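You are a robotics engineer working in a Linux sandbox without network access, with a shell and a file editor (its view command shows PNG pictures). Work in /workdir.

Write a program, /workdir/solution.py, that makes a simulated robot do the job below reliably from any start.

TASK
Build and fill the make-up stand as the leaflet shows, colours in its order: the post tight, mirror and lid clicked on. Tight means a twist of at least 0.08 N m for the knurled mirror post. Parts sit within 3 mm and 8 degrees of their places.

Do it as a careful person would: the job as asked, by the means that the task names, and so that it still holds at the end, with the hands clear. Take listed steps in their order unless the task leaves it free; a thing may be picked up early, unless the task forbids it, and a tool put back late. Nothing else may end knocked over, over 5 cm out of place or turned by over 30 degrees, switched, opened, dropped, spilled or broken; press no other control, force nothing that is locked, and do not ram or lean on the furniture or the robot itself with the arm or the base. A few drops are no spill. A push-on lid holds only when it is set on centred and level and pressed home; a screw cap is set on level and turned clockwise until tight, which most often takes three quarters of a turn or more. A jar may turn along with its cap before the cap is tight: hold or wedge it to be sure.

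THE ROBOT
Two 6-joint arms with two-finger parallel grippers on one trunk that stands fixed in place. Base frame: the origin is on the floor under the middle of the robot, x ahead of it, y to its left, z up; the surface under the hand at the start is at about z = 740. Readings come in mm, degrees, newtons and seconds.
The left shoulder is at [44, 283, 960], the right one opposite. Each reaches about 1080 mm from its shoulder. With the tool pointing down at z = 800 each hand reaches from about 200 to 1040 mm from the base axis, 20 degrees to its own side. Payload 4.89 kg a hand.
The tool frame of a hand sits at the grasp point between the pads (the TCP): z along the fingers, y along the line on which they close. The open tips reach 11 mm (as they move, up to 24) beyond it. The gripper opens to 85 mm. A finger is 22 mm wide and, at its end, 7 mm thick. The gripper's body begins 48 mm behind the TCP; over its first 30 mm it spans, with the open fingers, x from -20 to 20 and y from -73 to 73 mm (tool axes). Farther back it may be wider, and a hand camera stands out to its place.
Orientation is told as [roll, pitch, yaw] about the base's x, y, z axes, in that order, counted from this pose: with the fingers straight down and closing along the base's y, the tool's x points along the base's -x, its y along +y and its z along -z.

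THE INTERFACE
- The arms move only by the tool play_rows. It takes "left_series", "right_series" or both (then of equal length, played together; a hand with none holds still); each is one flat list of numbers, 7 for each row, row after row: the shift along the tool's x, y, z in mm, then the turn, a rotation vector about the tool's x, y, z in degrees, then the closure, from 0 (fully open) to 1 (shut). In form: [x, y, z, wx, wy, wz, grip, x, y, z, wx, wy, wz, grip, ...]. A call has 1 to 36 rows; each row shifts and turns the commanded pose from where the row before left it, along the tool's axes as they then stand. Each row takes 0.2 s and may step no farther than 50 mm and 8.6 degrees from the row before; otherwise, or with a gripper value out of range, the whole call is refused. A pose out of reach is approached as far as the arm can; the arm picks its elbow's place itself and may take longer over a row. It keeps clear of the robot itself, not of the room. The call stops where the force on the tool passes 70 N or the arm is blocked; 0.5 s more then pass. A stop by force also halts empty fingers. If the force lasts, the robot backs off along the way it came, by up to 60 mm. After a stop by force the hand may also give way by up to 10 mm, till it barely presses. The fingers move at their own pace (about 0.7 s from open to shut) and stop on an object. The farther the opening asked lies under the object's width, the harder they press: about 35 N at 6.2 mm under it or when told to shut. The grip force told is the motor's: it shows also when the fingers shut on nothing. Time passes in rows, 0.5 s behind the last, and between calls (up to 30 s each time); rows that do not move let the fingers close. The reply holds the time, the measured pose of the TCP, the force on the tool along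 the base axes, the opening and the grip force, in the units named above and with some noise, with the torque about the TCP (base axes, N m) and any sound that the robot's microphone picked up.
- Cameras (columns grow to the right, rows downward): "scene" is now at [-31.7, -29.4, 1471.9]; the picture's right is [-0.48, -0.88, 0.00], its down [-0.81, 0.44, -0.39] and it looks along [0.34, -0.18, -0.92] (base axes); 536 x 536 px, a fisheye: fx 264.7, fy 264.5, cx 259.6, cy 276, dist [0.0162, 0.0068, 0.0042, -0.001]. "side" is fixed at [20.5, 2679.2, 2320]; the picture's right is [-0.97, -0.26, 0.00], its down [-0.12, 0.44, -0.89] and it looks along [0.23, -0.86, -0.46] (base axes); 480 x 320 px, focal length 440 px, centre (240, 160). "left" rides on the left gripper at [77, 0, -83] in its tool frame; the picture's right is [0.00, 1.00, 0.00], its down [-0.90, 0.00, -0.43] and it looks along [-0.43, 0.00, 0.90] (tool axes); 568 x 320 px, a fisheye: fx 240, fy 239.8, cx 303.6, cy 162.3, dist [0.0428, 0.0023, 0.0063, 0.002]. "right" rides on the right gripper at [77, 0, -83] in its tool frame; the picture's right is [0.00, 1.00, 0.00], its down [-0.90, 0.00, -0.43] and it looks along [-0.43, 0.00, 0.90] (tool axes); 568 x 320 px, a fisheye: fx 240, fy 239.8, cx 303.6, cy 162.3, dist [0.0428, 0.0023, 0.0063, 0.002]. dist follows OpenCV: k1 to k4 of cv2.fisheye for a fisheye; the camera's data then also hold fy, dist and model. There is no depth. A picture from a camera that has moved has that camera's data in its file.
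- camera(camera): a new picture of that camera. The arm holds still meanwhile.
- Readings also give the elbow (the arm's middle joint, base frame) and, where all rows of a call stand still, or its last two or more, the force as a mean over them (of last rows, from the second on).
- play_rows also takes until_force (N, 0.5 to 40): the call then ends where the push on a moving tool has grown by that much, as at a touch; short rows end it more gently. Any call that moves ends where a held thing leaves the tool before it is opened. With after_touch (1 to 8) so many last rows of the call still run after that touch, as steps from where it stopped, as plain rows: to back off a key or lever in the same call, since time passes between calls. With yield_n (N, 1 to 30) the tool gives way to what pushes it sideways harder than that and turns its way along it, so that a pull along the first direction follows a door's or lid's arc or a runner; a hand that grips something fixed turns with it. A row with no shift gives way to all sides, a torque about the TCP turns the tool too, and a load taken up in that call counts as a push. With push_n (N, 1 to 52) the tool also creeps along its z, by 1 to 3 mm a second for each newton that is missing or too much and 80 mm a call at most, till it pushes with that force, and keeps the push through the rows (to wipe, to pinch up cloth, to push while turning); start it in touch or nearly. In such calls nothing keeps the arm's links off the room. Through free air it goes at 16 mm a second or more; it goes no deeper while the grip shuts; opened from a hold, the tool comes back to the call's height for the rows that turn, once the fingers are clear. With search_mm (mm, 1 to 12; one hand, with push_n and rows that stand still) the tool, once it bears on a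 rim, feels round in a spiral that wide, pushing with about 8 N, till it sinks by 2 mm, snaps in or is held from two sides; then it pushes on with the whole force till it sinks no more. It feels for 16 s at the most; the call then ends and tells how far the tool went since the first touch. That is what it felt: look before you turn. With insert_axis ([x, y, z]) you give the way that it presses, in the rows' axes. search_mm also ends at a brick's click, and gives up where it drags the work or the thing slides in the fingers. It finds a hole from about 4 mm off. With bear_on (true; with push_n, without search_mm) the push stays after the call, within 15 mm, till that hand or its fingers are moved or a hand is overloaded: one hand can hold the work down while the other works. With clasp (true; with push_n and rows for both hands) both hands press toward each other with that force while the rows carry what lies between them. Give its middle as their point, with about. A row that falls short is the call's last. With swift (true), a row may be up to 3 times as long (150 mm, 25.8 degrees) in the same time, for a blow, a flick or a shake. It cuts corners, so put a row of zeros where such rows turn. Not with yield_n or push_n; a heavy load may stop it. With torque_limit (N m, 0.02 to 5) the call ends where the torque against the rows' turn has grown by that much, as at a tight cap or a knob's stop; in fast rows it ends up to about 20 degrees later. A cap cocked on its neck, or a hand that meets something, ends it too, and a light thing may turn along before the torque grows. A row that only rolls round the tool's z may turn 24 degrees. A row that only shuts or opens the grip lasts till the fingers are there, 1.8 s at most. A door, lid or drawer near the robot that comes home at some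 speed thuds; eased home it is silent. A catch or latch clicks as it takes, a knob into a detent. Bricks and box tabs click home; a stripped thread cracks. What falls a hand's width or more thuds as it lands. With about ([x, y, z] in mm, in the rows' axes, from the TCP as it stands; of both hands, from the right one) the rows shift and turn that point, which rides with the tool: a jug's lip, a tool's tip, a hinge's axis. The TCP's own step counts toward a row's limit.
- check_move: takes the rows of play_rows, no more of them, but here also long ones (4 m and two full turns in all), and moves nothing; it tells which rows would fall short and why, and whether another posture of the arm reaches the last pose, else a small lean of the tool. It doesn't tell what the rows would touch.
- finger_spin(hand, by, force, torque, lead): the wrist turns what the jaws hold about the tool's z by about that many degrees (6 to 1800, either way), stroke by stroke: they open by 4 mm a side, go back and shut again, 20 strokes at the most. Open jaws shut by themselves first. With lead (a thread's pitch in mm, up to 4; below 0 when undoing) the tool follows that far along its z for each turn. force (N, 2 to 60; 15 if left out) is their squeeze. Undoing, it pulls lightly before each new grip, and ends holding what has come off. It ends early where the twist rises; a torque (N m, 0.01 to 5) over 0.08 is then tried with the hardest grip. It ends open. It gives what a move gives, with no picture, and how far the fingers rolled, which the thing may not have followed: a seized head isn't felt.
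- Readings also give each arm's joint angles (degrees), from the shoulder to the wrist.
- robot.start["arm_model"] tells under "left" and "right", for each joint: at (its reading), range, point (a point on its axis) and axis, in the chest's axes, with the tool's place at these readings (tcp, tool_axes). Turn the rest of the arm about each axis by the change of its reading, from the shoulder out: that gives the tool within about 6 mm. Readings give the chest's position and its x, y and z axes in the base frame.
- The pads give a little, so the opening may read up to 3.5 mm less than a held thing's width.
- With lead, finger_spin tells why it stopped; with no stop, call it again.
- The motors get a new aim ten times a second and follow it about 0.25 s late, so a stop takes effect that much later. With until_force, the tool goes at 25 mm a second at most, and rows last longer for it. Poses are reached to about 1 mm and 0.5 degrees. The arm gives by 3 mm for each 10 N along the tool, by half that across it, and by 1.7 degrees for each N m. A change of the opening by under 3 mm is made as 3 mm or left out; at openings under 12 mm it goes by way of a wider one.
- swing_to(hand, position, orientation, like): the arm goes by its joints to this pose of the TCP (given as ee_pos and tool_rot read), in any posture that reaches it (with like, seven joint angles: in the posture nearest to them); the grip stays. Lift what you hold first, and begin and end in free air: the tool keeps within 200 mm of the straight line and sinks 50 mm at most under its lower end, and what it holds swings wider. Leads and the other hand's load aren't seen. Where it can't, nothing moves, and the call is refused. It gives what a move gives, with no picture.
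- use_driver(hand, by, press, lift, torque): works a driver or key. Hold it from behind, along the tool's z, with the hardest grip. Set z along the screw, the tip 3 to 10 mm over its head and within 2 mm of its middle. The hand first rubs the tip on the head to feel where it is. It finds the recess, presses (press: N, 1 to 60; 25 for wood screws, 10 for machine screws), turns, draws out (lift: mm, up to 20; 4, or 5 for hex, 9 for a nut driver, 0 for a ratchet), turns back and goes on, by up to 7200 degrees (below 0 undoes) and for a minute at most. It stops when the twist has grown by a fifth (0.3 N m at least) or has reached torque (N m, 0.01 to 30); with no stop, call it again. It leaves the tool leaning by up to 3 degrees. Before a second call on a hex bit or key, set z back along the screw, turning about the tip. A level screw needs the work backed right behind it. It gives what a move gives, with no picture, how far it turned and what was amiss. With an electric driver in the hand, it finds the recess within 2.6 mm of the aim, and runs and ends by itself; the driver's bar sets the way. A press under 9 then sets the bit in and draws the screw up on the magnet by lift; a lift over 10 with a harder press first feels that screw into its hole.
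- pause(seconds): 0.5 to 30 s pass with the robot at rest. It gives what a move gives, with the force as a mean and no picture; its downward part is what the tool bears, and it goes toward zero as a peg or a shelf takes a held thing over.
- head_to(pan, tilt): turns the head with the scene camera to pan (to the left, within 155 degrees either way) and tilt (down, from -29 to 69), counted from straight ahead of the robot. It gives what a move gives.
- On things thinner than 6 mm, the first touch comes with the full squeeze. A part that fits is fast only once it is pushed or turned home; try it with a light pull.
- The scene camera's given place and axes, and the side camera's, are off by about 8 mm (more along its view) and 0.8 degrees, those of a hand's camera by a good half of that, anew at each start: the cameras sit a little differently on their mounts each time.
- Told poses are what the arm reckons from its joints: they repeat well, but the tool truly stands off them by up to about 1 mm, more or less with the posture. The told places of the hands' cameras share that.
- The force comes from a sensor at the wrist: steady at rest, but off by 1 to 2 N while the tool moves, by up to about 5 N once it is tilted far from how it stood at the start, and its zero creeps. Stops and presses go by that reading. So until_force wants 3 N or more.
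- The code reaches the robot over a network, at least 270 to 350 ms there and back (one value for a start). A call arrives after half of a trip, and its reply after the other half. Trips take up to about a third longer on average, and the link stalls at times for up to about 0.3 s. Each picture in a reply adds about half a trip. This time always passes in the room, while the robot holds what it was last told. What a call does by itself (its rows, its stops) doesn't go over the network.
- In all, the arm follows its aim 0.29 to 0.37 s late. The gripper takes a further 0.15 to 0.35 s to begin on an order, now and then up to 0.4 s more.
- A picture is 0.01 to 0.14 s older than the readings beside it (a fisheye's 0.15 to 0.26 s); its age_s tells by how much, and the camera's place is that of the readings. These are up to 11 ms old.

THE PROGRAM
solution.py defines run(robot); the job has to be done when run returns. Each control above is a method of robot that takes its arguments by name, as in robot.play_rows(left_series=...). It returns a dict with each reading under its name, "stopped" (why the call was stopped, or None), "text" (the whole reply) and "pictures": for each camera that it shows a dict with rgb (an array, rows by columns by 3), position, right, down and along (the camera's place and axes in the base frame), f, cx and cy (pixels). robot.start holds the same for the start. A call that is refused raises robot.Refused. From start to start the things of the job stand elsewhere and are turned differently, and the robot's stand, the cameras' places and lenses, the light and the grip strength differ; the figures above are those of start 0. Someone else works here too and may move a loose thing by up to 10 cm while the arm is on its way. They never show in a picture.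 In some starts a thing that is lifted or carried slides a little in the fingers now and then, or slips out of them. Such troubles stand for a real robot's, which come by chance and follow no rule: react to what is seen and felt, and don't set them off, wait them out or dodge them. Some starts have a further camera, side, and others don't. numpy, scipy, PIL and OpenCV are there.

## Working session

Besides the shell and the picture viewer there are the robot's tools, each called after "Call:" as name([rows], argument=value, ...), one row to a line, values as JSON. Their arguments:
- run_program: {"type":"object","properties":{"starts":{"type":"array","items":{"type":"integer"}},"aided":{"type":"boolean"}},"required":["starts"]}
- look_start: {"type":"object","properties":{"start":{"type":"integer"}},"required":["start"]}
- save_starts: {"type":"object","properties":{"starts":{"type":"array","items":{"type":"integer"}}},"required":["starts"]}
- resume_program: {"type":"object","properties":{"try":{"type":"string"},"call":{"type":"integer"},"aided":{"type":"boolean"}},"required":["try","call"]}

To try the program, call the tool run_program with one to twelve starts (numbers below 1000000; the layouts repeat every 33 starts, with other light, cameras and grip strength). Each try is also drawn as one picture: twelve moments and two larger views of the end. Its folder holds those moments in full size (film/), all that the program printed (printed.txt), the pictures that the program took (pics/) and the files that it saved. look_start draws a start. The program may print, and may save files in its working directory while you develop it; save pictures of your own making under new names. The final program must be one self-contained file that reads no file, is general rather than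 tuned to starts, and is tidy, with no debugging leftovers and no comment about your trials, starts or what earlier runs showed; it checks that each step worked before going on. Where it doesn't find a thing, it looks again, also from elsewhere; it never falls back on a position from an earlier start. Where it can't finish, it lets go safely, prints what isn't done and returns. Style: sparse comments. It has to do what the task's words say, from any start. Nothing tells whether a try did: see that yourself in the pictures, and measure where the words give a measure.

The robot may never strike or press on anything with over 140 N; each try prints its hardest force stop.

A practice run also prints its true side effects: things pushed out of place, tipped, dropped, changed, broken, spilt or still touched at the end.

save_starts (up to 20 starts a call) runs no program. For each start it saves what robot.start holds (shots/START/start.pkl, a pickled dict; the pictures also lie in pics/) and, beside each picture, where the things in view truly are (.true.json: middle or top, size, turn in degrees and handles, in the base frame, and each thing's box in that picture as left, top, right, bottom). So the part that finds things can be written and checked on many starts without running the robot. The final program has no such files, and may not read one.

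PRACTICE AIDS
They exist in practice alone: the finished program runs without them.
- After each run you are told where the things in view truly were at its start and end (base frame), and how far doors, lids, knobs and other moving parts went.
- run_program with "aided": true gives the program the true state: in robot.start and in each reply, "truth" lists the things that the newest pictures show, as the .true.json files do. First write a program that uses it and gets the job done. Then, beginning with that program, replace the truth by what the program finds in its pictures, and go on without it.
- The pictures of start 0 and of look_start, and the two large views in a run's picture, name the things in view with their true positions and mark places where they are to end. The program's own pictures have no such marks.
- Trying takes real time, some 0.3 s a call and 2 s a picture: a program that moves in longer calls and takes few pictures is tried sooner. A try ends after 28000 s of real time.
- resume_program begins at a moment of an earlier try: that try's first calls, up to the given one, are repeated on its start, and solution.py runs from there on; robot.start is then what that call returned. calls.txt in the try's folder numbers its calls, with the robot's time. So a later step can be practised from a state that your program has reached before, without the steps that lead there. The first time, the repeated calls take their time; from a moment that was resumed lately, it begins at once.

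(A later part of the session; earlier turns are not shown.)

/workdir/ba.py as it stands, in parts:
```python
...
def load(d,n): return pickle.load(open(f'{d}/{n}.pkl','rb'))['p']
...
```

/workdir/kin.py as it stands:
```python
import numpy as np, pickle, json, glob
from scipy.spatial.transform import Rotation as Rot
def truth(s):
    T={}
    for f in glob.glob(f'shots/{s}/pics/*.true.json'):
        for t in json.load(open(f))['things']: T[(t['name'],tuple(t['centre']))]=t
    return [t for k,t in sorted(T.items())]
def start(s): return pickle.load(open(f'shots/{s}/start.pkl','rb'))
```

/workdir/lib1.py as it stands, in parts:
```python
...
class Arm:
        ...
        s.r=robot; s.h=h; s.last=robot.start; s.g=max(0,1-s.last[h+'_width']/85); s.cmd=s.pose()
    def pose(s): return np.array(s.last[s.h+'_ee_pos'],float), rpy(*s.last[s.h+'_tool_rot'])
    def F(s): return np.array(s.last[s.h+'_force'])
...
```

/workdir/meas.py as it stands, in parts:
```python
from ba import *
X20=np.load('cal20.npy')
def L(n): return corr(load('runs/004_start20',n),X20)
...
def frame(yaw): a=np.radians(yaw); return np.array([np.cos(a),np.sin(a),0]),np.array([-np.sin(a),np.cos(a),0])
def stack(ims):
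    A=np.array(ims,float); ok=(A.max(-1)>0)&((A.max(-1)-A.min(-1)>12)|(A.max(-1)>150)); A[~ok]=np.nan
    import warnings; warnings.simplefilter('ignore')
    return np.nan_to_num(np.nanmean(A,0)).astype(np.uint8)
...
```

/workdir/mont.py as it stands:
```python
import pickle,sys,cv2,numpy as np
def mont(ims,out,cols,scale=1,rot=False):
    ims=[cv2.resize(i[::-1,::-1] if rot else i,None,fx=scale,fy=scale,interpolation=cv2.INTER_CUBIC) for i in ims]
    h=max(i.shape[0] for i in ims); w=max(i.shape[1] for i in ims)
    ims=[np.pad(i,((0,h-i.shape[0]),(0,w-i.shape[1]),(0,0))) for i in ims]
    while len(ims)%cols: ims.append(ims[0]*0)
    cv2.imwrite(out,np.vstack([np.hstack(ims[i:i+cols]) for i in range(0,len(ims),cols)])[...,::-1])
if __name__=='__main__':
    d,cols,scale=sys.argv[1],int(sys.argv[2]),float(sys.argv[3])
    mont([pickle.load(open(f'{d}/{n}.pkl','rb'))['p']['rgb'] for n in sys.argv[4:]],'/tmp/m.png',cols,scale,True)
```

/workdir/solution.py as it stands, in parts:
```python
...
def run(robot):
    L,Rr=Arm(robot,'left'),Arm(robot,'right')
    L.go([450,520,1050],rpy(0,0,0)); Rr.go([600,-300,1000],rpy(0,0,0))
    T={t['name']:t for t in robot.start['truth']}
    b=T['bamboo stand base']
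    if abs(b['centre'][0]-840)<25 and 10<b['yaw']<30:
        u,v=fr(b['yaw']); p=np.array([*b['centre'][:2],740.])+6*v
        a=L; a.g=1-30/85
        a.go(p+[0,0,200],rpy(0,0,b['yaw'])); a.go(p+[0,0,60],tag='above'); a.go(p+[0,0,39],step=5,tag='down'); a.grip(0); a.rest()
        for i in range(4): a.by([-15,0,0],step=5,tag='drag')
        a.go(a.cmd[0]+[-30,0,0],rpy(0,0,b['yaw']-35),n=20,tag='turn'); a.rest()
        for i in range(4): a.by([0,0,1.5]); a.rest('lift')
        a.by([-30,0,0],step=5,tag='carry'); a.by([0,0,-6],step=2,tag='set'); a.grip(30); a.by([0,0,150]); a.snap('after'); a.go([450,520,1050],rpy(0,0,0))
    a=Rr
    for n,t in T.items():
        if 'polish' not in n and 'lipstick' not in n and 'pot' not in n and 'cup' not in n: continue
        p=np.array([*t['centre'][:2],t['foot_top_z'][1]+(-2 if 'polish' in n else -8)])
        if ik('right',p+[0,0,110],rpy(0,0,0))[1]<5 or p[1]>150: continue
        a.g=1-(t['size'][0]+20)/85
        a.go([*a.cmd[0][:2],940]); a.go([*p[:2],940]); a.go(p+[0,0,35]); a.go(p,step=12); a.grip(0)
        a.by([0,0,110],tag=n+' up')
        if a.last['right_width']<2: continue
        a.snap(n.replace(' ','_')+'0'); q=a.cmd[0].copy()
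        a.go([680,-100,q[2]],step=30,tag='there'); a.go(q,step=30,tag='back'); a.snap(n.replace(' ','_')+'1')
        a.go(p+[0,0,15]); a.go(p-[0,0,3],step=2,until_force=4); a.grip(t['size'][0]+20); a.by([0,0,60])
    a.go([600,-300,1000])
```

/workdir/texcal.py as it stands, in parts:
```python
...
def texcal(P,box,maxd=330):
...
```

```bash
cd /workdir && head -18 runs/007_start19/printed.txt | cut -c1-170; for s in 19 2 5 14 15 22 26 31; do echo == $s; grep -n -i -B2 -A3 -E "thud|left the|leaves|slip|slid|sound" runs/007_start$s/printed.txt | cut -c1-330|head -12; done; grep -A5 -B1 "pot up" runs/007_start22/printed.txt | cut -c1-200
```

```text
above t 9.1 [838.3, -12.7, 799.0] [0.0, 0.2, 19.9] d [-0.65  0.66 -1.  ] F [0.0, 0.0, -0.2] T [0.01, -0.02, 0.01] w 29.9 0.1  
down t 11.1 [838.8, -12.7, 778.4] [0.0, 0.2, 19.9] d [-0.15  0.66 -0.6 ] F [-0.4, 0.0, -0.4] T [0.01, -0.05, 0.01] w 29.9 0.0  
grip0 t 12.9 [838.7, -12.2, 778.6] [0.0, 0.2, 19.8] d [-0.25  1.16 -0.4 ] F [-0.5, 2.2, -0.2] T [0.09, -0.07, 0.05] w 6.8 28.9  
rest t 14.2 [838.7, -12.4, 778.6] [0.0, 0.2, 19.8] d [-0.25  0.96 -0.4 ] F [-0.1, 1.6, -0.5] T [0.1, -0.13, 0.03] w 6.8 28.3  
drag t 15.7 [823.7, -12.6, 778.5] [-0.1, 0.1, 19.9] d [-0.25  0.76 -0.5 ] F [2.0, -0.3, 0.2] T [0.14, -0.15, 0.04] w 6.8 29.2  
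drag t 17.3 [809.0, -12.7, 778.4] [-0.1, 0.0, 19.9] d [ 0.05  0.66 -0.6 ] F [2.6, -0.1, -0.4] T [0.11, -0.06, 0.05] w 6.8 28.6  
drag t 18.9 [793.9, -13.0, 778.2] [-0.1, 0.0, 19.9] d [-0.05  0.36 -0.8 ] F [2.6, 0.0, -0.1] T [0.06, -0.1, 0.04] w 6.8 28.7  
drag t 20.4 [779.1, -13.1, 778.2] [-0.1, 0.1, 19.9] d [ 0.15  0.26 -0.8 ] F [3.5, 0.3, 1.1] T [0.06, -0.15, 0.05] w 6.8 29.2  
turn t 25.4 [748.4, -12.9, 778.4] [-0.1, 0.1, -14.3] d [-0.55  0.46 -0.6 ] F [2.1, -0.2, -0.5] T [-0.09, 0.23, 0.29] w 7.3 28.7  
rest t 26.7 [748.2, -12.8, 778.4] [-0.1, 0.1, -14.4] d [-0.75  0.56 -0.6 ] F [0.1, 0.7, -0.1] T [0.01, 0.11, 0.2] w 7.3 29.3  
lift t 29.2 [748.2, -12.7, 778.5] [-0.1, 0.0, -14.8] d [-0.75  0.66 -2.  ] F [0.7, 0.2, -3.6] T [0.0, 0.03, 0.01] w 6.8 29.1  
lift t 31.6 [748.3, -12.6, 780.0] [0.0, 0.0, -14.8] d [-0.65  0.76 -2.  ] F [0.4, 0.0, -4.0] T [0.05, 0.05, 0.0] w 6.8 28.3  
lift t 34.1 [748.3, -12.7, 781.9] [0.0, 0.0, -14.8] d [-0.65  0.66 -1.6 ] F [0.0, 0.3, -4.3] T [0.02, 0.0, 0.0] w 6.8 29.2  
lift t 36.6 [748.5, -13.5, 783.2] [0.0, 0.0, -14.8] d [-0.45 -0.14 -1.8 ] F [0.1, 0.0, -4.4] T [0.04, 0.01, -0.01] w 6.8 28.7  
carry t 38.8 [718.3, -13.5, 784.6] [0.0, 0.0, -14.8] d [-0.65 -0.14 -0.4 ] F [0.3, 0.0, -3.8] T [0.05, 0.03, 0.0] w 6.8 28.8  
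set t 40.4 [718.4, -13.4, 778.5] [-0.1, -0.1, -14.8] d [-0.55 -0.04 -0.5 ] F [0.1, 0.1, -3.8] T [0.01, -0.04, 0.01] w 6.8 28.6  
grip30 t 42.0 [718.4, -13.4, 778.6] [-0.1, 0.0, -14.8] d [-0.55 -0.04 -0.4 ] F [-0.5, -0.1, -0.7] T [0.01, -0.07, 0.02] w 29.6 0.1  
grip0 t 57.4 [767.1, -417.9, 787.0] [0.0, 0.0, -0.1] d [0.1 0.1 0. ] F [0.2, -0.1, 0.3] T [0.01, 0.02, 0.02] w 46.8 28.3  
== 19
== 2
== 5
8-orange lipstick up t 38.4 [659.9, -362.1, 913.9] [0.0, 0.1, 0.0] d [-1.1 -0.1 -0.1] F [0.0, -0.3, -0.5] T [0.06, 0.0, -0.02] w 20.9 33.5  
9-there t 41.8 [679.3, -99.4, 913.7] [0.0, 0.1, 0.0] d [-0.7  0.6 -0.3] F [-0.1, -0.7, -0.2] T [0.1, -0.02, -0.02] w 20.9 33.6  
10:back t 43.6 [670.1, -232.1, 913.1] [0.2, 0.0, 0.0] d [  9.1 129.9  -0.9] F [-0.4, 0.1, 0.0] T [-0.03, -0.04, 0.0] w 0.0 17.5 stopped in row 5 (right hand): the held thing left the tool; the commanded pose is now the measured one ['heard: thud', 'stopped in row 5 (right hand): the held thing left the tool; the commanded pose i
11-grip41.0 t 50.9 [660.3, -361.6, 801.5] [0.1, 0.0, 0.0] d [-0.7  0.4  0.5] F [0.1, -0.2, 0.1] T [0.04, 0.02, 0.02] w 40.7 0.1  
12-grip0 t 64.4 [821.2, -236.2, 810.6] [0.1, 0.0, 0.0] d [-0.8 -0.2  0.6] F [-0.3, -0.1, 0.5] T [0.02, -0.05, -0.02] w 15.8 33.6  
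13-orange nail polish up t 66.0 [822.0, -236.2, 920.1] [0.1, 0.0, 0.0] d [ 0.  -0.2  0.1] F [-0.2, -0.1, -0.8] T [0.04, -0.03, -0.03] w 15.8 33.7  
== 14
== 15
18-grip41.0 t 73.9 [914.0, -357.3, 806.4] [0.1, 0.0, 0.0] d [0. 0. 0.] F [-0.3, 0.3, 0.4] T [-0.04, -0.05, 0.0] w 41.6 0.1  
19-grip0 t 83.7 [893.0, -433.7, 810.1] [0.1, 0.0, -0.1] d [0.  0.3 0.1] F [-0.2, 0.1, 0.6] T [0.0, -0.04, 0.01] w 16.0 35.6  
20:red nail polish up t 85.5 [892.7, -433.8, 920.3] [0.1, 0.0, -0.1] d [-0.3  0.2  0.3] F [-0.2, 0.2, -0.1] T [-0.01, -0.04, -0.01] w 0.0 23.3 stopped in row 3 (right hand): the held thing left the tool; the commanded pose is now the measured one ['heard: thud', 'stopped in row 3 (right hand): the held thing left the tool; the c
21-grip0 t 94.8 [652.0, -487.4, 803.5] [0.0, -0.2, -0.1] d [ 0.  -0.4 -0.5] F [-0.2, 0.2, 0.7] T [-0.02, -0.03, 0.0] w 20.8 35.5  
22-orange lipstick up t 96.4 [651.9, -487.7, 913.8] [0.1, -0.2, -0.1] d [-0.1 -0.7 -0.2] F [-0.2, 0.2, -0.5] T [0.0, -0.04, -0.01] w 20.8 35.3  
23-there t 100.4 [679.0, -99.9, 912.6] [0.0, -0.2, -0.1] d [-1.   0.1 -1.4] F [-0.3, -0.2, 0.0] T [0.03, -0.06, 0.01] w 20.8 36.2  
== 22
1-grip0 t 15.6 [885.3, -177.4, 787.3] [0.0, -0.1, -0.1] d [0.3 0.6 0.3] F [0.1, 0.4, 0.8] T [-0.07, 0.0, 0.04] w 47.9 35.7  
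2-teal cotton pot up t 17.1 [885.4, -177.5, 897.0] [0.0, 0.0, -0.1] d [0.4 0.5 0. ] F [0.0, -0.1, -0.3] T [0.0, 0.0, 0.03] w 47.9 35.8  
3:there t 19.1 [795.1, -142.8, 897.3] [0.0, -0.5, -0.1] d [115.1 -42.8   0.3] F [0.9, -0.3, 0.3] T [0.04, 0.12, 0.03] w 17.2 2.3 stopped in row 4 (right hand): the held thing left the tool; the commanded pose is now the measured one ['heard: thud', 'stopped in row 4 (right hand): the held thing left the tool; the commanded pose 
4-back t 20.8 [884.9, -178.0, 896.3] [0.0, -0.4, -0.1] d [-0.1  0.  -0.7] F [0.1, 0.0, 0.7] T [-0.02, 0.02, 0.02] w 0.0 26.2  
5-grip68.0 t 27.6 [885.0, -177.9, 783.8] [0.0, -0.5, -0.1] d [ 0.   0.1 -0.2] F [-0.1, 0.0, 0.7] T [-0.01, -0.02, 0.04] w 68.9 0.0  
6-grip0 t 38.5 [809.3, -264.2, 803.6] [0.0, -0.5, -0.1] d [ 0.3 -0.2 -0.4] F [0.0, 0.2, 1.0] T [-0.03, 0.0, 0.02] w 20.7 35.4  
== 26
== 31
grip0 t 15.6 [885.3, -177.4, 787.3] [0.0, -0.1, -0.1] d [0.3 0.6 0.3] F [0.1, 0.4, 0.8] T [-0.07, 0.0, 0.04] w 47.9 35.7  
teal cotton pot up t 17.1 [885.4, -177.5, 897.0] [0.0, 0.0, -0.1] d [0.4 0.5 0. ] F [0.0, -0.1, -0.3] T [0.0, 0.0, 0.03] w 47.9 35.8  
there t 19.1 [795.1, -142.8, 897.3] [0.0, -0.5, -0.1] d [115.1 -42.8   0.3] F [0.9, -0.3, 0.3] T [0.04, 0.12, 0.03] w 17.2 2.3 stopped in row 4 (right hand): the held thing left the tool; the commande
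back t 20.8 [884.9, -178.0, 896.3] [0.0, -0.4, -0.1] d [-0.1  0.  -0.7] F [0.1, 0.0, 0.7] T [-0.02, 0.02, 0.02] w 0.0 26.2  
grip68.0 t 27.6 [885.0, -177.9, 783.8] [0.0, -0.5, -0.1] d [ 0.   0.1 -0.2] F [-0.1, 0.0, 0.7] T [-0.01, -0.02, 0.04] w 68.9 0.0  
grip0 t 38.5 [809.3, -264.2, 803.6] [0.0, -0.5, -0.1] d [ 0.3 -0.2 -0.4] F [0.0, 0.2, 1.0] T [-0.03, 0.0, 0.02] w 20.7 35.4  
red lipstick up t 40.0 [809.5, -264.2, 913.7] [0.0, -0.4, -0.1] d [ 0.5 -0.2 -0.3] F [-0.2, 0.7, -0.1] T [-0.12, -0.03, 0.01] w 20.7 35.6  
```

```bash
cd /workdir
python - <<'E'
import glob,pickle,numpy as np,cv2
from mont import mont
out=[]
for f in sorted(glob.glob('runs/007_start*/*0.pkl')):
    a=pickle.load(open(f,'rb'));b=pickle.load(open(f[:-5]+'1.pkl','rb'))
    A=a['p']['rgb'][60:220,240:380].astype(float);B=b['p']['rgb'][60:220,240:380].astype(float)
    d=(np.abs(cv2.blur(A-B,(3,3))).max(-1)>40).sum()
    out.append((d,f,A,B,b['r']['right_width']))
out.sort(key=lambda t:-t[0])
print([(d,f[9:-5],w) for d,f,_,_,w in out[:10]],len(out))
mont([x.astype(np.uint8) for o in out[:12] for x in o[2:4]],'/tmp/m.png',8,1.3,True)
E
```

```text
[(np.int64(9142), 'start22/teal_cotton_pot', 0.0), (np.int64(5382), 'start5/orange_lipstick', 0.0), (np.int64(109), 'start19/red_nail_polish', 16.1), (np.int64(40), 'start19/pink_lipstick', 20.8), (np.int64(38), 'start26/purple_nail_polish', 16.1), (np.int64(27), 'start2/pink_lipstick', 20.7), (np.int64(14), 'start2/orange_lipstick', 20.7), (np.int64(9), 'start22/red_nail_polish', 16.0), (np.int64(7), 'start15/red_lipstick', 20.8), (np.int64(6), 'start15/purple_lipstick', 20.8)] 60
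```

View /tmp/m.png

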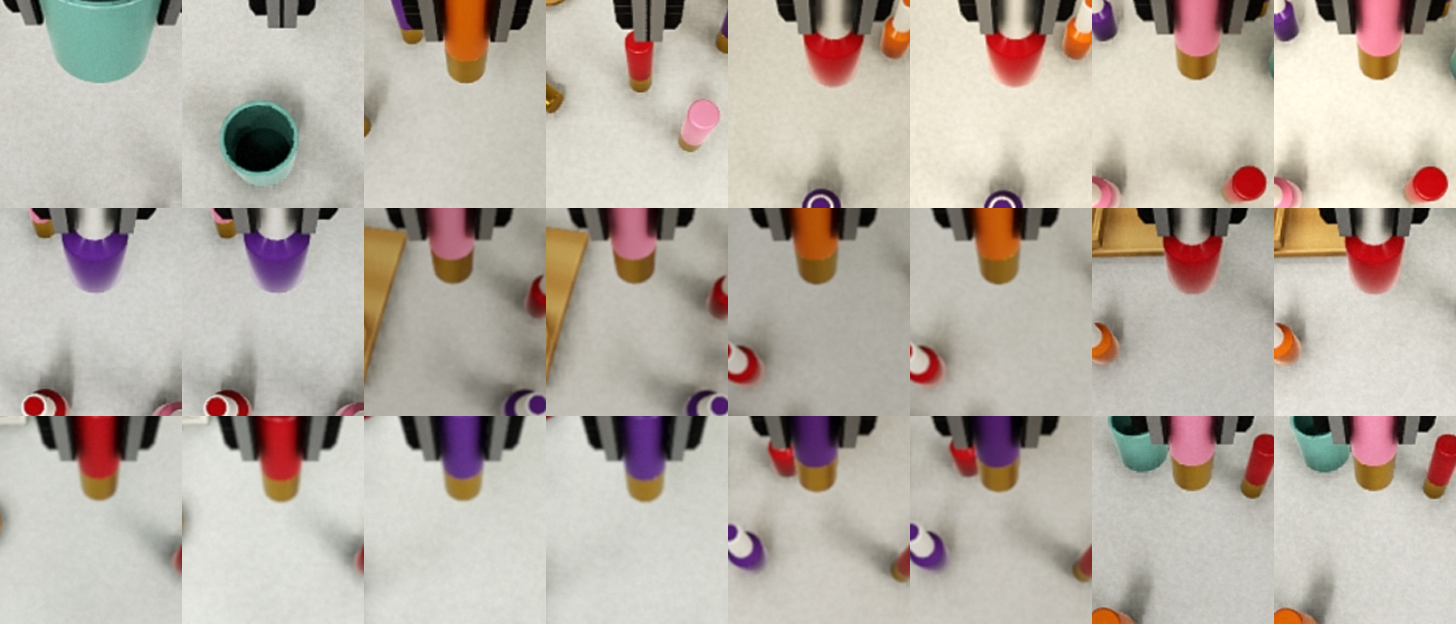

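```bash
mkdir -p /workdir/src && cd /workdir && cat > src/a_geom.py <<'E'
"""Builds and fills the bamboo make-up stand. Lengths are in mm, angles in degrees, poses are 4x4 matrices."""
import functools
import itertools

import cv2
import numpy as np
from scipy.spatial.transform import Rotation

TABLE = 740.0
X, Y, Z = np.eye(3)
DOWN = np.diag([-1.0, 1.0, -1.0])
SIDES = {"left": 1, "right": -1}
RANDOM = np.random.default_rng(0)


class Trouble(Exception):
    """A step did not work out; the job looks again and retries."""


# ---------------------------------------------------------------- geometry

def rot(vector):
    return Rotation.from_rotvec(np.radians(vector)).as_matrix()


def turn_of(matrix):
    return np.degrees(Rotation.from_matrix(matrix).as_rotvec())


def pose(position=(0, 0, 0), axes=np.eye(3)):
    result = np.zeros(np.broadcast_shapes(np.shape(position)[:-1], np.shape(axes)[:-2]) + (4, 4))
    result[..., :3, :3], result[..., :3, 3], result[..., 3, 3] = axes, position, 1
    return result


def apply(frame, points):
    return np.asarray(points, float) @ np.swapaxes(frame[..., :3, :3], -1, -2) + (
        frame[..., None, :3, 3] if frame.ndim > 2 else frame[:3, 3])


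def shifted(frame, by):
    return pose(frame[..., :3, 3] + by, frame[..., :3, :3])


def standing(x, y, yaw=0.0, z=TABLE):
    return pose((x, y, z), rot(yaw * Z))


def yaw_of(frame):
    return np.degrees(np.arctan2(frame[1, 0], frame[0, 0]))


def angle(a, b):
    return np.degrees(np.arccos(np.clip(np.sum(a * b, -1), -1, 1)))


def norm(vectors):
    return np.linalg.norm(vectors, axis=-1)


def unit(vectors):
    return vectors / (norm(vectors)[..., None] + 1e-12)


def between(a, b, step, turn_step):
    """Poses that lead evenly from a (left out) to b."""
    shift, turn = b[:3, 3] - a[:3, 3], turn_of(a[:3, :3].T @ b[:3, :3])
    count = int(max(1, np.ceil(norm(shift) / step), np.ceil(norm(turn) / turn_step)))
    share = np.arange(1, count + 1)[:, None] / count
    return pose(a[:3, 3] + share * shift, a[:3, :3] @ rot(share * turn))


inv = np.linalg.inv


# ---------------------------------------------------------------- shapes

# Colours as seen from above, relative to the table top.
PALETTE = {
    "table": (1.0, 1.0, 1.0), "white": (1.05, 1.03, 1.0), "black": (0.12, 0.12, 0.13), "hand": (0.1, 0.1, 0.1),
    "bamboo": (0.98, 0.75, 0.38), "walnut": (0.5, 0.27, 0.13), "ebony": (0.3, 0.14, 0.07), "brass": (0.6, 0.43, 0.08),
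    "teal": (0.25, 0.6, 0.54), "red": (0.85, 0.08, 0.1), "orange": (1.1, 0.48, 0.08), "pink": (1.08, 0.52, 0.72),
    "purple": (0.4, 0.12, 0.62), "cut": (0, 0, 0)}
COLOURS = list(PALETTE)
TINTS = np.array(list(PALETTE.values()))


def box(colour, x, y, z, round_axis=None):
    """Each span is a pair of limits, or a half width about zero."""
    spans = np.array([(-s, s) if np.isscalar(s) else s for s in (x, y, z)], float)
    radial = np.zeros(3) if round_axis is None else 1 - np.eye(3)[round_axis]
    return COLOURS.index(colour), spans.mean(1), np.abs(np.diff(spans)[:, 0]) / 2, radial


def rod(colour, radius, z, x=0.0, y=0.0):
    return box(colour, (x - radius, x + radius), (y - radius, y + radius), z, 2)


class Shape:
    """Boxes and cylinders, less those of the colour "cut"."""

    def __init__(self, *solids):
        self.colour, self.mid, self.half, self.radial = map(np.array, zip(*solids))
        self.cut = self.colour == COLOURS.index("cut")
        self.round = self.radial.any(1)
        self.radius = (self.half * self.radial).max(1)
        self.low, self.high = (self.mid - self.half)[~self.cut].min(0), (self.mid + self.half)[~self.cut].max(0)
        self.centre, self.size = (self.low + self.high) / 2, norm(self.high - self.low) / 2

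    def gaps(self, points):
        local = points[..., None, :] - self.mid
        over = np.abs(local) - self.half
        ring = (norm(local * self.radial) - self.radius)[..., None]
        over = np.where(self.radial > 0, ring, over)
        outside = np.sqrt((np.maximum(over, 0) ** 2 * (1 - self.radial / 2)).sum(-1))
        return outside + np.minimum(over.max(-1), 0)

    def distance(self, points):
        gaps = self.gaps(points)
        return np.maximum(gaps[..., ~self.cut].min(-1), -gaps[..., self.cut].min(-1, initial=1e9))

    def colour_at(self, points):
        return self.colour[~self.cut][self.gaps(points)[..., ~self.cut].argmin(-1)]

    def cast(self, eye, rays):
        """Depth, surface normal and colour where each ray first meets the shape."""
        origin, slope = eye - self.mid, 1 / np.where(np.abs(rays) < 1e-9, 1e-9, rays)[:, None]
        enter = -origin * slope - self.half * np.abs(slope)
        leave = -origin * slope + self.half * np.abs(slope)
        a, b = rays ** 2 @ self.radial.T + 1e-12, rays @ (origin * self.radial).T
        square = b * b - a * ((origin ** 2 * self.radial).sum(1) - self.radius ** 2)
        root = np.sign(square) * np.sqrt(np.abs(square))
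        enter = np.where(self.radial > 0, ((-b - root) / a)[..., None], enter)
        leave = np.where(self.radial > 0, ((-b + root) / a)[..., None], leave)
        near, far = enter.max(-1), leave.min(-1)
        depth = np.where(self.cut, far, near)
        within = (near[:, None] < depth[..., None] + 1e-4) & (far[:, None] > depth[..., None] + 1e-4)
        solid = (within & ~self.cut).any(-1) & ~(within & self.cut).any(-1) & (near < far) & (depth > 0)
        depth = np.where(solid, depth, np.inf)
        row, first = np.arange(len(rays)), depth.argmin(1)
        depth = depth[row, first]
        face = np.where(self.cut[first], leave[row, first].argmin(-1), enter[row, first].argmax(-1))
        axes = np.where(self.radial[first, face][:, None] > 0, self.radial[first], np.eye(3)[face])
        normal = unit((origin[first] + rays * np.minimum(depth, 1e4)[:, None]) * axes)
        owner = np.where(self.cut[first], (within[row, first] & ~self.cut).argmax(-1), first)
        return depth, np.where(self.cut[first, None], -normal, normal), self.colour[owner]

    @functools.cached_property
    def edges(self):
        """Points along the sharp edges, and the edges' directions."""
        points, tangents = [], []
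        for mid, half, radial, radius in zip(self.mid, self.half, self.radial, self.radius):
            for i in range(3):
                along, u, v = np.roll(np.eye(3), -i, 0)
                if not radius:
                    line = np.arange(0.8 - half[i], half[i] - 0.5, 1.2)[:, None] * along
                    for a, b in itertools.product((-1, 1), repeat=2):
                        points.append(mid + half * (a * u + b * v) + line)
                        tangents.append(np.tile(along, (len(line), 1)))
                elif not radial[i]:
                    phase = np.linspace(0, 2 * np.pi, int(5 * radius), endpoint=False)[:, None]
                    for a in (-1, 1):
                        points.append(mid + a * half * along + radius * (np.cos(phase) * u + np.sin(phase) * v))
                        tangents.append(np.cos(phase) * v - np.sin(phase) * u)
        points, tangents = np.vstack(points), np.vstack(tangents)
        keep = np.abs(self.distance(points)) < 0.05
        return points[keep], tangents[keep]

    def outline(self, eye):
        """The sharp edges and the cylinders' flanks as seen from a point."""
        points, tangents = [self.edges[0]], [self.edges[1]]
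        for i in np.flatnonzero(self.round & ~self.cut):
            along, to_eye, radius = 1 - self.radial[i], (eye - self.mid[i]) * self.radial[i], self.radius[i]
            cosine = radius / max(norm(to_eye), 1e-6)
            if cosine < 0.8:
                line = np.arange(0.8 - self.half[i] @ along, self.half[i] @ along - 0.5, 1.2)[:, None] * along
                for sine in np.sqrt(1 - cosine ** 2) * np.array([-1, 1]):
                    points.append(self.mid[i] + line + radius * (
                        cosine * unit(to_eye) + sine * np.cross(along, unit(to_eye))))
                    tangents.append(np.tile(along, (len(line), 1)))
        return np.vstack(points), np.vstack(tangents)

    @functools.cache
    def skin(self, step):
        """Points about a step apart on the outer faces, with their normals."""
        points, normals = [], []
        for i in np.flatnonzero(~self.cut):
            half, radial = self.half[i], self.radial[i]
            grid = np.stack(np.meshgrid(*[np.linspace(-1, 1, int(np.ceil(2 * h / step)) + 1) for h in half]), -1)
            grid = grid[np.abs(grid).max(-1) == 1]
            normal = np.trunc(grid)
            if self.round[i]:
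                ring = unit(grid * radial) * np.abs(grid * radial).max(1, keepdims=True)
                grid, normal = grid * (1 - radial) + ring, normal * (1 - radial) + ring * (norm(ring) > 0.999)[:, None]
            points.append(self.mid[i] + grid * half)
            normals.append(unit(normal))
        points, normals = np.vstack(points), np.vstack(normals)
        keep = self.distance(points + 0.3 * normals) > 0.1
        keep &= self.distance(points) < 0.05
        return points[keep], normals[keep]


FRAME_Y, STUD_Y, RING_Y = -31.5, 50.0, 39.0
SHAPES = {
    "base": Shape(
        box("bamboo", 140, 75, (0, 12)), box("bamboo", 77, (FRAME_Y - 41, FRAME_Y + 41), (12, 30)),
        box("cut", 70, (FRAME_Y - 34, FRAME_Y + 34), (12, 31)), box("cut", 73, (FRAME_Y - 2.5, FRAME_Y + 2.5), (12, 31)),
        *[box("cut", (x - 2.5, x + 2.5), (FRAME_Y - 37, FRAME_Y + 37), (12, 31)) for x in (-36, 0, 36)],
        *[rod("bamboo", 28.7, (12, 20), x, RING_Y) for x in (-108, 108)],
        *[rod("cut", 24.8, (12, 21), x, RING_Y) for x in (-108, 108)], rod("brass", 4, (12, 24), 0, STUD_Y)),
    "rack": Shape(
        box("walnut", 85, 85, (0, 8)), rod("walnut", 5, (8, 19), 55, -30),
        *[box("walnut", (x - 29, x + 29), (y + s * 2.5, y + s * 5.5), (8, 14))
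          for x, y in ((0, 65), (-40, 20), (-40, -25), (-40, -68)) for s in (-1, 1)]),
    "long divider": Shape(box("ebony", 72.5, 2, (0, 30)), *[box("cut", (x - 2.5, x + 2.5), 3, (15, 31)) for x in (-36, 0, 36)]),
    "short divider": Shape(box("ebony", 36.5, 2, (0, 30)), box("cut", 2.5, 3, (-1, 15))),
    "post": Shape(rod("brass", 16, (0, 14)), rod("brass", 8, (14, 62)), rod("brass", 5, (62, 73))),
    "mirror": Shape(rod("brass", 9, (0, 19)), box("brass", 45, 5.2, (17, 107), 1)),
    "cup": Shape(rod("black", 24, (0, 85)), rod("cut", 22, (3, 86))),
    "pot": Shape(rod("teal", 24, (0, 55)), rod("cut", 22, (3, 56))),
    "lid": Shape(rod("bamboo", 21.5, (0, 5)), rod("bamboo", 24, (5, 10)), rod("bamboo", 9, (10, 25)))}
ORDER = ("red", "orange", "pink", "purple")
for hue in ORDER:
    SHAPES[hue + " polish"] = Shape(rod(hue, 14, (0, 33)), rod(hue, 11, (33, 38)), rod("white", 8, (38, 71.5)),
                                    rod(hue, 5.7, (71.5, 72)))
    SHAPES[hue + " lipstick"] = Shape(rod("brass", 10, (0, 22)), rod(hue, 10.5, (22, 72)))


def tip_reach(width):
    """How far the finger tips stand beyond the TCP."""
    return np.sqrt(57 ** 2 - (width / 2 - 5.9) ** 2) - 32.7


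@functools.cache
def hand_shape(width):
    tip, pad = tip_reach(width), width / 2
    solids = [box("hand", 20, 40, (-78, -48)), rod("hand", 40, (-140, -78)), box("hand", (40, 98), 22, (-112, -72))]
    for s in (-1, 1):
        solids += [box("hand", 11, (s * pad, s * (pad + 7)), (tip - 38, tip)),
                   box("hand", 9, (s * (pad + 7), s * (pad + 12)), (tip - 38, tip - 11)),
                   box("hand", 14, (s * (pad + 3), s * (pad + 22)), (tip - 50, tip - 32)),
                   box("hand", 20, (s * min(pad, 12), s * (pad + 32)), (-78, tip - 42))]
    return Shape(*solids)


class Thing:
    def __init__(self, name, shape, at=None):
        self.name, self.shape, self.at = name, shape, at

    @property
    def centre(self):
        return apply(self.at, self.shape.centre)

    def distance(self, points):
        return self.shape.distance(apply(inv(self.at), points))


def cast(things, eye, rays):
    """Depth, normal, colour and thing number of what each ray meets; the table is number -1."""
    depth = np.where(rays[:, 2] < -1e-3, (TABLE - eye[2]) / np.minimum(rays[:, 2], -1e-3), 1e4)
    normal, colour, owner = np.tile(Z, (len(rays), 1)), np.zeros(len(rays), int), np.full(len(rays), -1)
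    for i, thing in enumerate(things):
        to_centre, axes = thing.centre - eye, thing.at[:3, :3]
        near = np.flatnonzero(norm(np.cross(rays, to_centre)) < thing.shape.size)
        if len(near):
            hit, facing, tint = thing.shape.cast((eye - thing.at[:3, 3]) @ axes, rays[near] @ axes)
            first = hit < depth[near]
            near = near[first]
            depth[near], normal[near], colour[near], owner[near] = hit[first], facing[first] @ axes.T, tint[first], i
    return depth, normal, colour, owner
E
cat > src/b_view.py <<'E'


# ---------------------------------------------------------------- pictures

class View:
    """One picture of a hand camera. The mount is that camera's correction, shared by all its views."""

    def __init__(self, picture, mount, tool, width):
        left, _, right = np.linalg.svd(np.array([picture[k] for k in ("right", "down", "along")], float).T)
        self.told, self.mount = pose(picture["position"], left @ right), mount
        self.focal = np.array([picture["f"], picture.get("fy", picture["f"])])
        self.middle, self.dist = np.array([picture["cx"], picture["cy"]]), picture["dist"]
        self.hand = Thing("hand", hand_shape(round(width)), tool)
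        self.raw = np.asarray(picture["rgb"])
        self.limit = np.array(self.raw.shape[1::-1]) - 1

    @property
    def camera(self):
        return self.told @ self.mount

    @property
    def eye(self):
        return self.camera[:3, 3]

    def bend(self, theta):
        square, k = theta * theta, self.dist
        return 1 + square * (k[0] + square * (k[1] + square * (k[2] + square * k[3])))

    def project(self, points, camera=None):
        camera = self.camera if camera is None else camera
        local = (points - camera[:3, 3]) @ camera[:3, :3]
        across = np.hypot(local[..., 0], local[..., 1]) + 1e-9
        theta = np.minimum(np.arctan2(across, local[..., 2]), 1.6)
        return self.middle + self.focal * local[..., :2] * (theta * self.bend(theta) / across)[..., None]

    def rays(self, pixels):
        flat = (pixels - self.middle) / self.focal
        theta = bent = norm(flat)
        for _ in range(5):
            theta = bent / self.bend(theta)
        return np.concatenate([unit(flat) * np.sin(theta)[..., None], np.cos(theta)[..., None]], -1) @ self.camera[:3, :3].T

    def inside(self, pixels, margin=3):
        return ((pixels > margin) & (pixels < self.limit - margin)).all(-1) & (
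            norm((pixels - self.middle) / self.focal) < 1.15)

    def grid(self, step):
        return np.stack(np.meshgrid(*[np.arange(0.0, n + 1, step) for n in self.limit]), -1)

    @functools.cached_property
    def image(self):
        """The picture divided by the table's colour."""
        pixels = self.grid(4).reshape(-1, 2)
        rays = self.rays(pixels)
        spots = self.eye + rays * ((TABLE - self.eye[2]) / np.minimum(rays[:, 2], -1e-3))[:, None]
        values = self.raw[::4, ::4].reshape(-1, 3).astype(np.float32)
        plain = (np.ptp(values, axis=1) < 0.22 * values.max(1)) & (values.min(1) > 60) & self.inside(pixels)
        on_table = plain & (np.abs(spots[:, 0] - 820) < 240) & (np.abs(spots[:, 1]) < 600)
        white = np.median(values[on_table if on_table.sum() > 100 else plain], 0) if plain.any() else 170
        return (self.raw / white).astype(np.float32)
E
cat > dev.py <<'E'
import pickle,glob,json,sys,time
exec(''.join(open(f).read() for f in sorted(glob.glob('/workdir/src/[a-x]_*.py'))))
from mont import mont
from kin import truth
np.set_printoptions(precision=2,suppress=True,linewidth=170)
TEX=pickle.load(open('/workdir/texcal.pkl','rb'))
def mount_of(x): return pose(x[:3],rot(x[3:6]))
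def loadview(f,hand,mount):
    d=pickle.load(open(f,'rb'));r=d['r']
    return View(d['p'],mount,pose(r[hand+'_ee_pos'],Rotation.from_euler('xyz',r[hand+'_tool_rot'],degrees=True).as_matrix()@DOWN),r[hand+'_width'])
def survey(s,cal=True,names='s0 s1 s2 s3'):
    V=[]
    for h in SIDES:
        m=mount_of(TEX[s,h]) if cal else np.eye(4)
        V+=[loadview(f'runs/006_start{s}/{h}_{n}.pkl',h,m) for n in names.split()]
    return V
def true_things(s):
    out=[]
    for t in truth(s):
        n=t['name'];k={'bamboo stand base':'base','black brush cup':'cup','teal cotton pot':'pot'}.get(n,n.replace(' nail',''))
        if k in SHAPES: out.append(Thing(k,SHAPES[k],standing(*t['centre'][:2],t['yaw'],748 if 'divider' in k else 740)))
        if k=='long divider':
            r=out[-1].at@pose((0,-65,-8));out+=[Thing('rack',SHAPES['rack'],r),Thing('mirror',SHAPES['mirror'],r@standing(55,-30,90,8))]
    return out
def overlay(v,things,k=2,hand=True):
    im=cv2.resize(np.clip(v.image*175,0,255).astype(np.uint8),None,fx=k,fy=k,interpolation=cv2.INTER_CUBIC)
    things=[t for t in things if t.at is not None]+[v.hand]
    for t in things[:None if hand else -1]:
        P=apply(t.at,t.shape.outline(apply(inv(t.at),v.eye))[0])[::2]
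        d=cast(things,v.eye,unit(P-v.eye))[0];uv=v.project(P[d>norm(P-v.eye)-2]);uv=uv[v.inside(uv)]
        uv=np.round((uv+.5)*k-.5).astype(int);im[uv[:,1],uv[:,0]]=(0,255,0) if t is not v.hand else (0,200,255)
    return im
def crop(im,v,p,r,k=2):
    c=((v.project(np.asarray(p,float))+.5)*k).astype(int);r=int(r*k);im=np.pad(im,((r,r),(r,r),(0,0)));c=np.clip(c,0,np.array(im.shape[1::-1])-2*r);return im[c[1]:c[1]+2*r,c[0]:c[0]+2*r]
E
python - <<'E'
from dev import *
V=survey(3);T=true_things(3)
t=time.time();ims=[overlay(V[i],T,1.5) for i in (1,2,3,6)];print(time.time()-t)
mont(ims,'/tmp/m.png',2,1,True)
S={}
for s in (1,3,4,7,9,13):
    T=true_things(s)
    for v in survey(s):
        g=v.grid(2);d,n,c,o=cast(T+[v.hand],v.eye,v.rays(g.reshape(-1,2)));c=c.reshape(g.shape[:2]);o=o.reshape(c.shape);n=n.reshape(*c.shape,3)
        for i,t in enumerate(T):
            for k in set(t.shape.colour):
                m=cv2.erode(((c==k)&(o==i)).astype(np.uint8),np.ones((3,3)))>0
                m&=v.inside(g)
                S.setdefault((COLOURS[k],t.name.split()[-1]),[]).append(v.image[::2,::2][m])
for k in sorted(S):
    a=np.vstack(S[k])
    if len(a)<10: continue
    f=np.c_[a.max(1),np.log((a[:,0]+.05)/(a[:,1]+.05)),np.log((a[:,1]+.05)/(a[:,2]+.05))]
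    print(k,len(a),np.median(a,0),'max,rg,gb',*np.percentile(f,[5,50,95],0).T)
E
```

```text
0.38803553581237793
('bamboo', 'base') 59055 [0.87 0.66 0.35] max,rg,gb [0.46 0.87 1.02] [0.17 0.26 0.38] [0.41 0.56 0.8 ]
('black', 'cup') 7396 [0.12 0.12 0.13] max,rg,gb [0.   0.13 0.38] [-0.1  -0.01  0.08] [-0.1  -0.    0.09]
('brass', 'lipstick') 222 [0.52 0.38 0.1 ] max,rg,gb [0.37 0.52 0.76] [0.04 0.31 0.35] [0.06 1.02 1.35]
('brass', 'mirror') 5178 [0.75 0.58 0.31] max,rg,gb [0.37 0.75 1.03] [-0.02  0.23  0.53] [0.03 0.54 1.38]
('ebony', 'divider') 2719 [0.2  0.09 0.02] max,rg,gb [0.1  0.2  0.33] [0.4  0.6  0.76] [0.29 0.61 0.88]
('orange', 'lipstick') 1265 [0.96 0.44 0.09] max,rg,gb [0.71 0.96 1.12] [0.25 0.71 0.85] [0.15 1.15 1.83]
('orange', 'polish') 769 [0.71 0.32 0.11] max,rg,gb [0.45 0.71 1.06] [0.22 0.73 0.87] [0.08 0.78 1.37]
('pink', 'lipstick') 1156 [0.97 0.57 0.72] max,rg,gb [0.69 0.97 1.14] [0.23 0.51 0.64] [-0.27 -0.2  -0.03]
('pink', 'polish') 819 [0.74 0.39 0.49] max,rg,gb [0.45 0.74 1.07] [0.26 0.57 0.69] [-0.26 -0.21 -0.06]
('purple', 'lipstick') 1175 [0.38 0.19 0.54] max,rg,gb [0.33 0.54 0.83] [0.09 0.57 0.78] [-1.18 -0.89 -0.06]
('purple', 'polish') 648 [0.32 0.17 0.42] max,rg,gb [0.25 0.42 0.75] [0.03 0.46 0.73] [-1.07 -0.73 -0.03]
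('red', 'lipstick') 1112 [0.72 0.1  0.11] max,rg,gb [0.49 0.72 0.98] [0.19 1.54 2.27] [-0.38 -0.09  0.22]
('red', 'polish') 752 [0.55 0.12 0.13] max,rg,gb [0.36 0.55 0.86] [0.18 1.17 1.88] [-0.21 -0.04  0.05]
('teal', 'pot') 3963 [0.3  0.48 0.44] max,rg,gb [0.04 0.48 0.83] [-0.84 -0.42 -0.24] [0.03 0.08 0.2 ]
('walnut', 'rack') 17165 [0.55 0.36 0.19] max,rg,gb [0.21 0.55 0.79] [0.3  0.38 0.47] [0.4  0.54 0.69]
('white', 'polish') 1005 [0.95 0.92 0.9 ] max,rg,gb [0.72 0.95 1.11] [0.   0.02 0.28] [-0.05  0.02  0.08]
```

View /tmp/m.png

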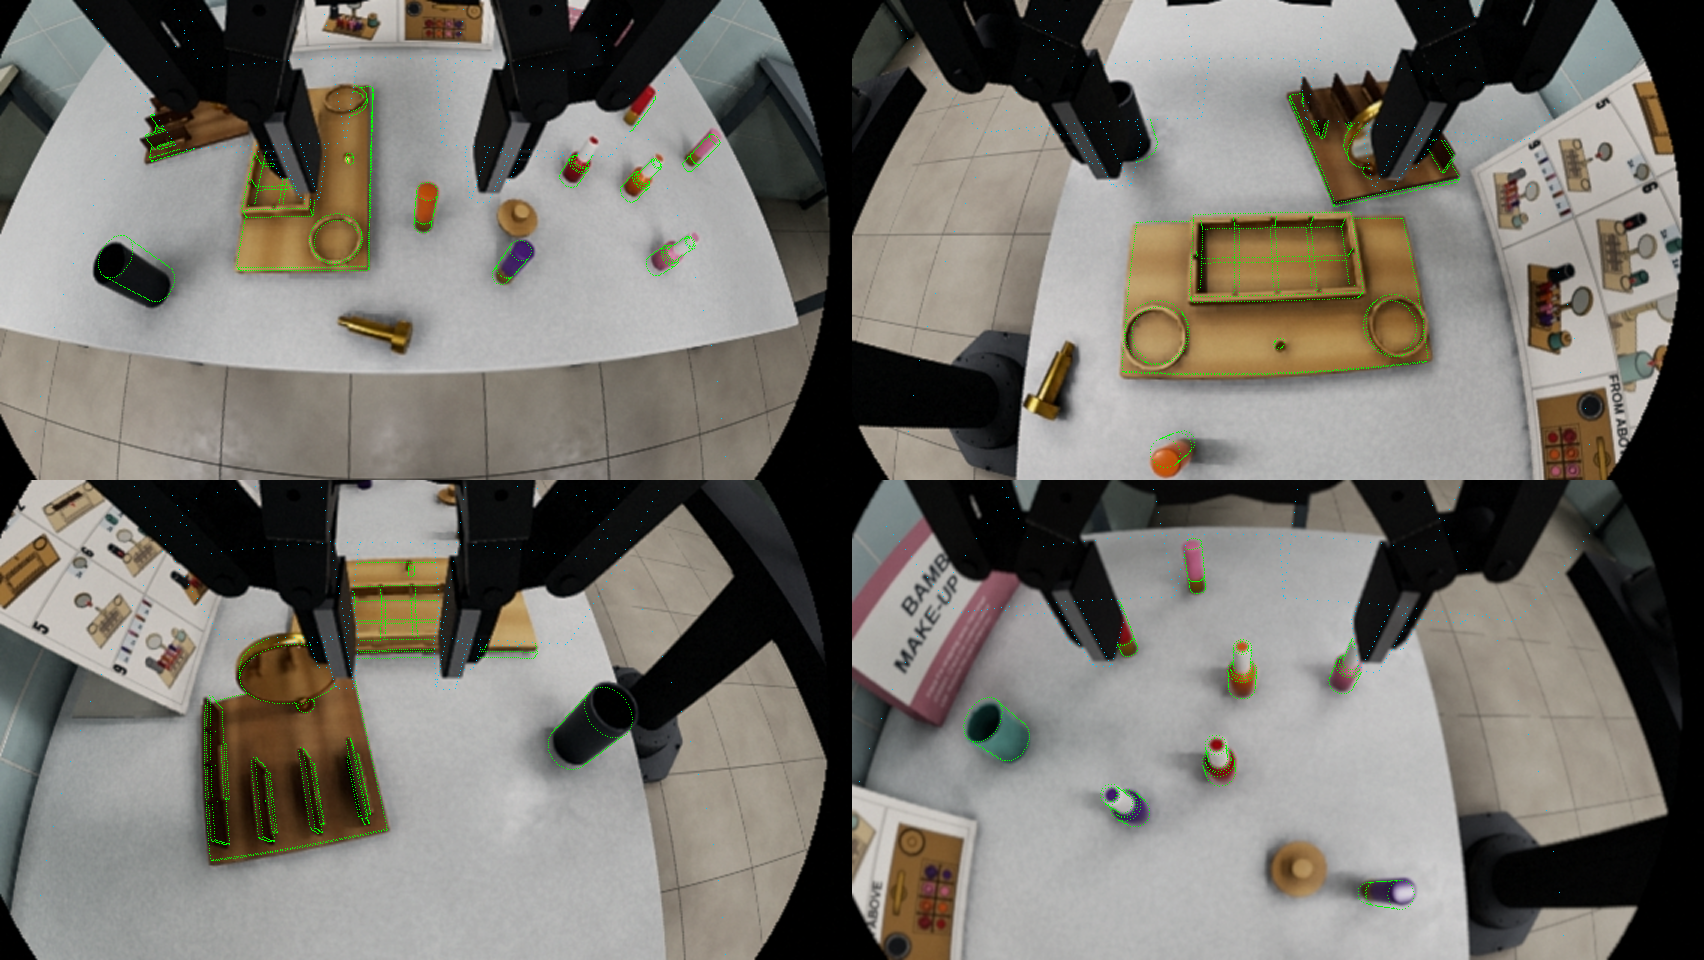

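```bash
cd /workdir && python - <<'E'
import re
s=open('src/a_geom.py').read()
a=s.index('    solids = [box("hand", 20, 40');b=s.index('    return Shape(*solids)')
s=s[:a]+'''    solids = [box("hand", 20, 36, (-78, -48)), rod("hand", 40, (-140, -78)), box("hand", (40, 98), 22, (-112, -88))]
    for s in (-1, 1):
        solids += [box("hand", 11, (s * pad, s * (pad + 7)), (tip - 38, tip)),
                   box("hand", 8, (s * (pad + 7), s * (pad + 12)), (tip - 38, tip - 11)),
                   box("hand", 14, (s * (pad + 1), s * (pad + 31)), (tip - 52, tip - 36))]
        for share in (0.25, 0.5, 0.75):
            y, z = pad + 7 + share * (6 - pad), tip - 45 - share * (tip + 32)
            solids.append(box("hand", 19, (s * (y - 7), s * (y + 30)), (z - 10, z + 10)))
'''+s[b:]
open('src/a_geom.py','w').write(s)
from dev import *
m=mount_of(np.load('cal20.npy'));ims=[]
for n in 'f85 f55 f30 f10'.split():
    v=loadview(f'runs/004_start20/{n}.pkl','left',m)
    g=v.grid(.5);d,nn,c,o=cast([v.hand],v.eye,v.rays(g.reshape(-1,2)));mk=(o==0).reshape(g.shape[:2]).astype(np.uint8)
    im=cv2.resize((np.clip(v.image,0,1.3)**.6*200).astype(np.uint8),mk.shape[::-1],interpolation=cv2.INTER_CUBIC)
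    im[(mk-cv2.erode(mk,np.ones((3,3))))>0]=(255,0,0);ims.append(im[250:,150:1050])
mont(ims,'/tmp/m.png',2,.9,True)
E
```

```text
(no output)
```

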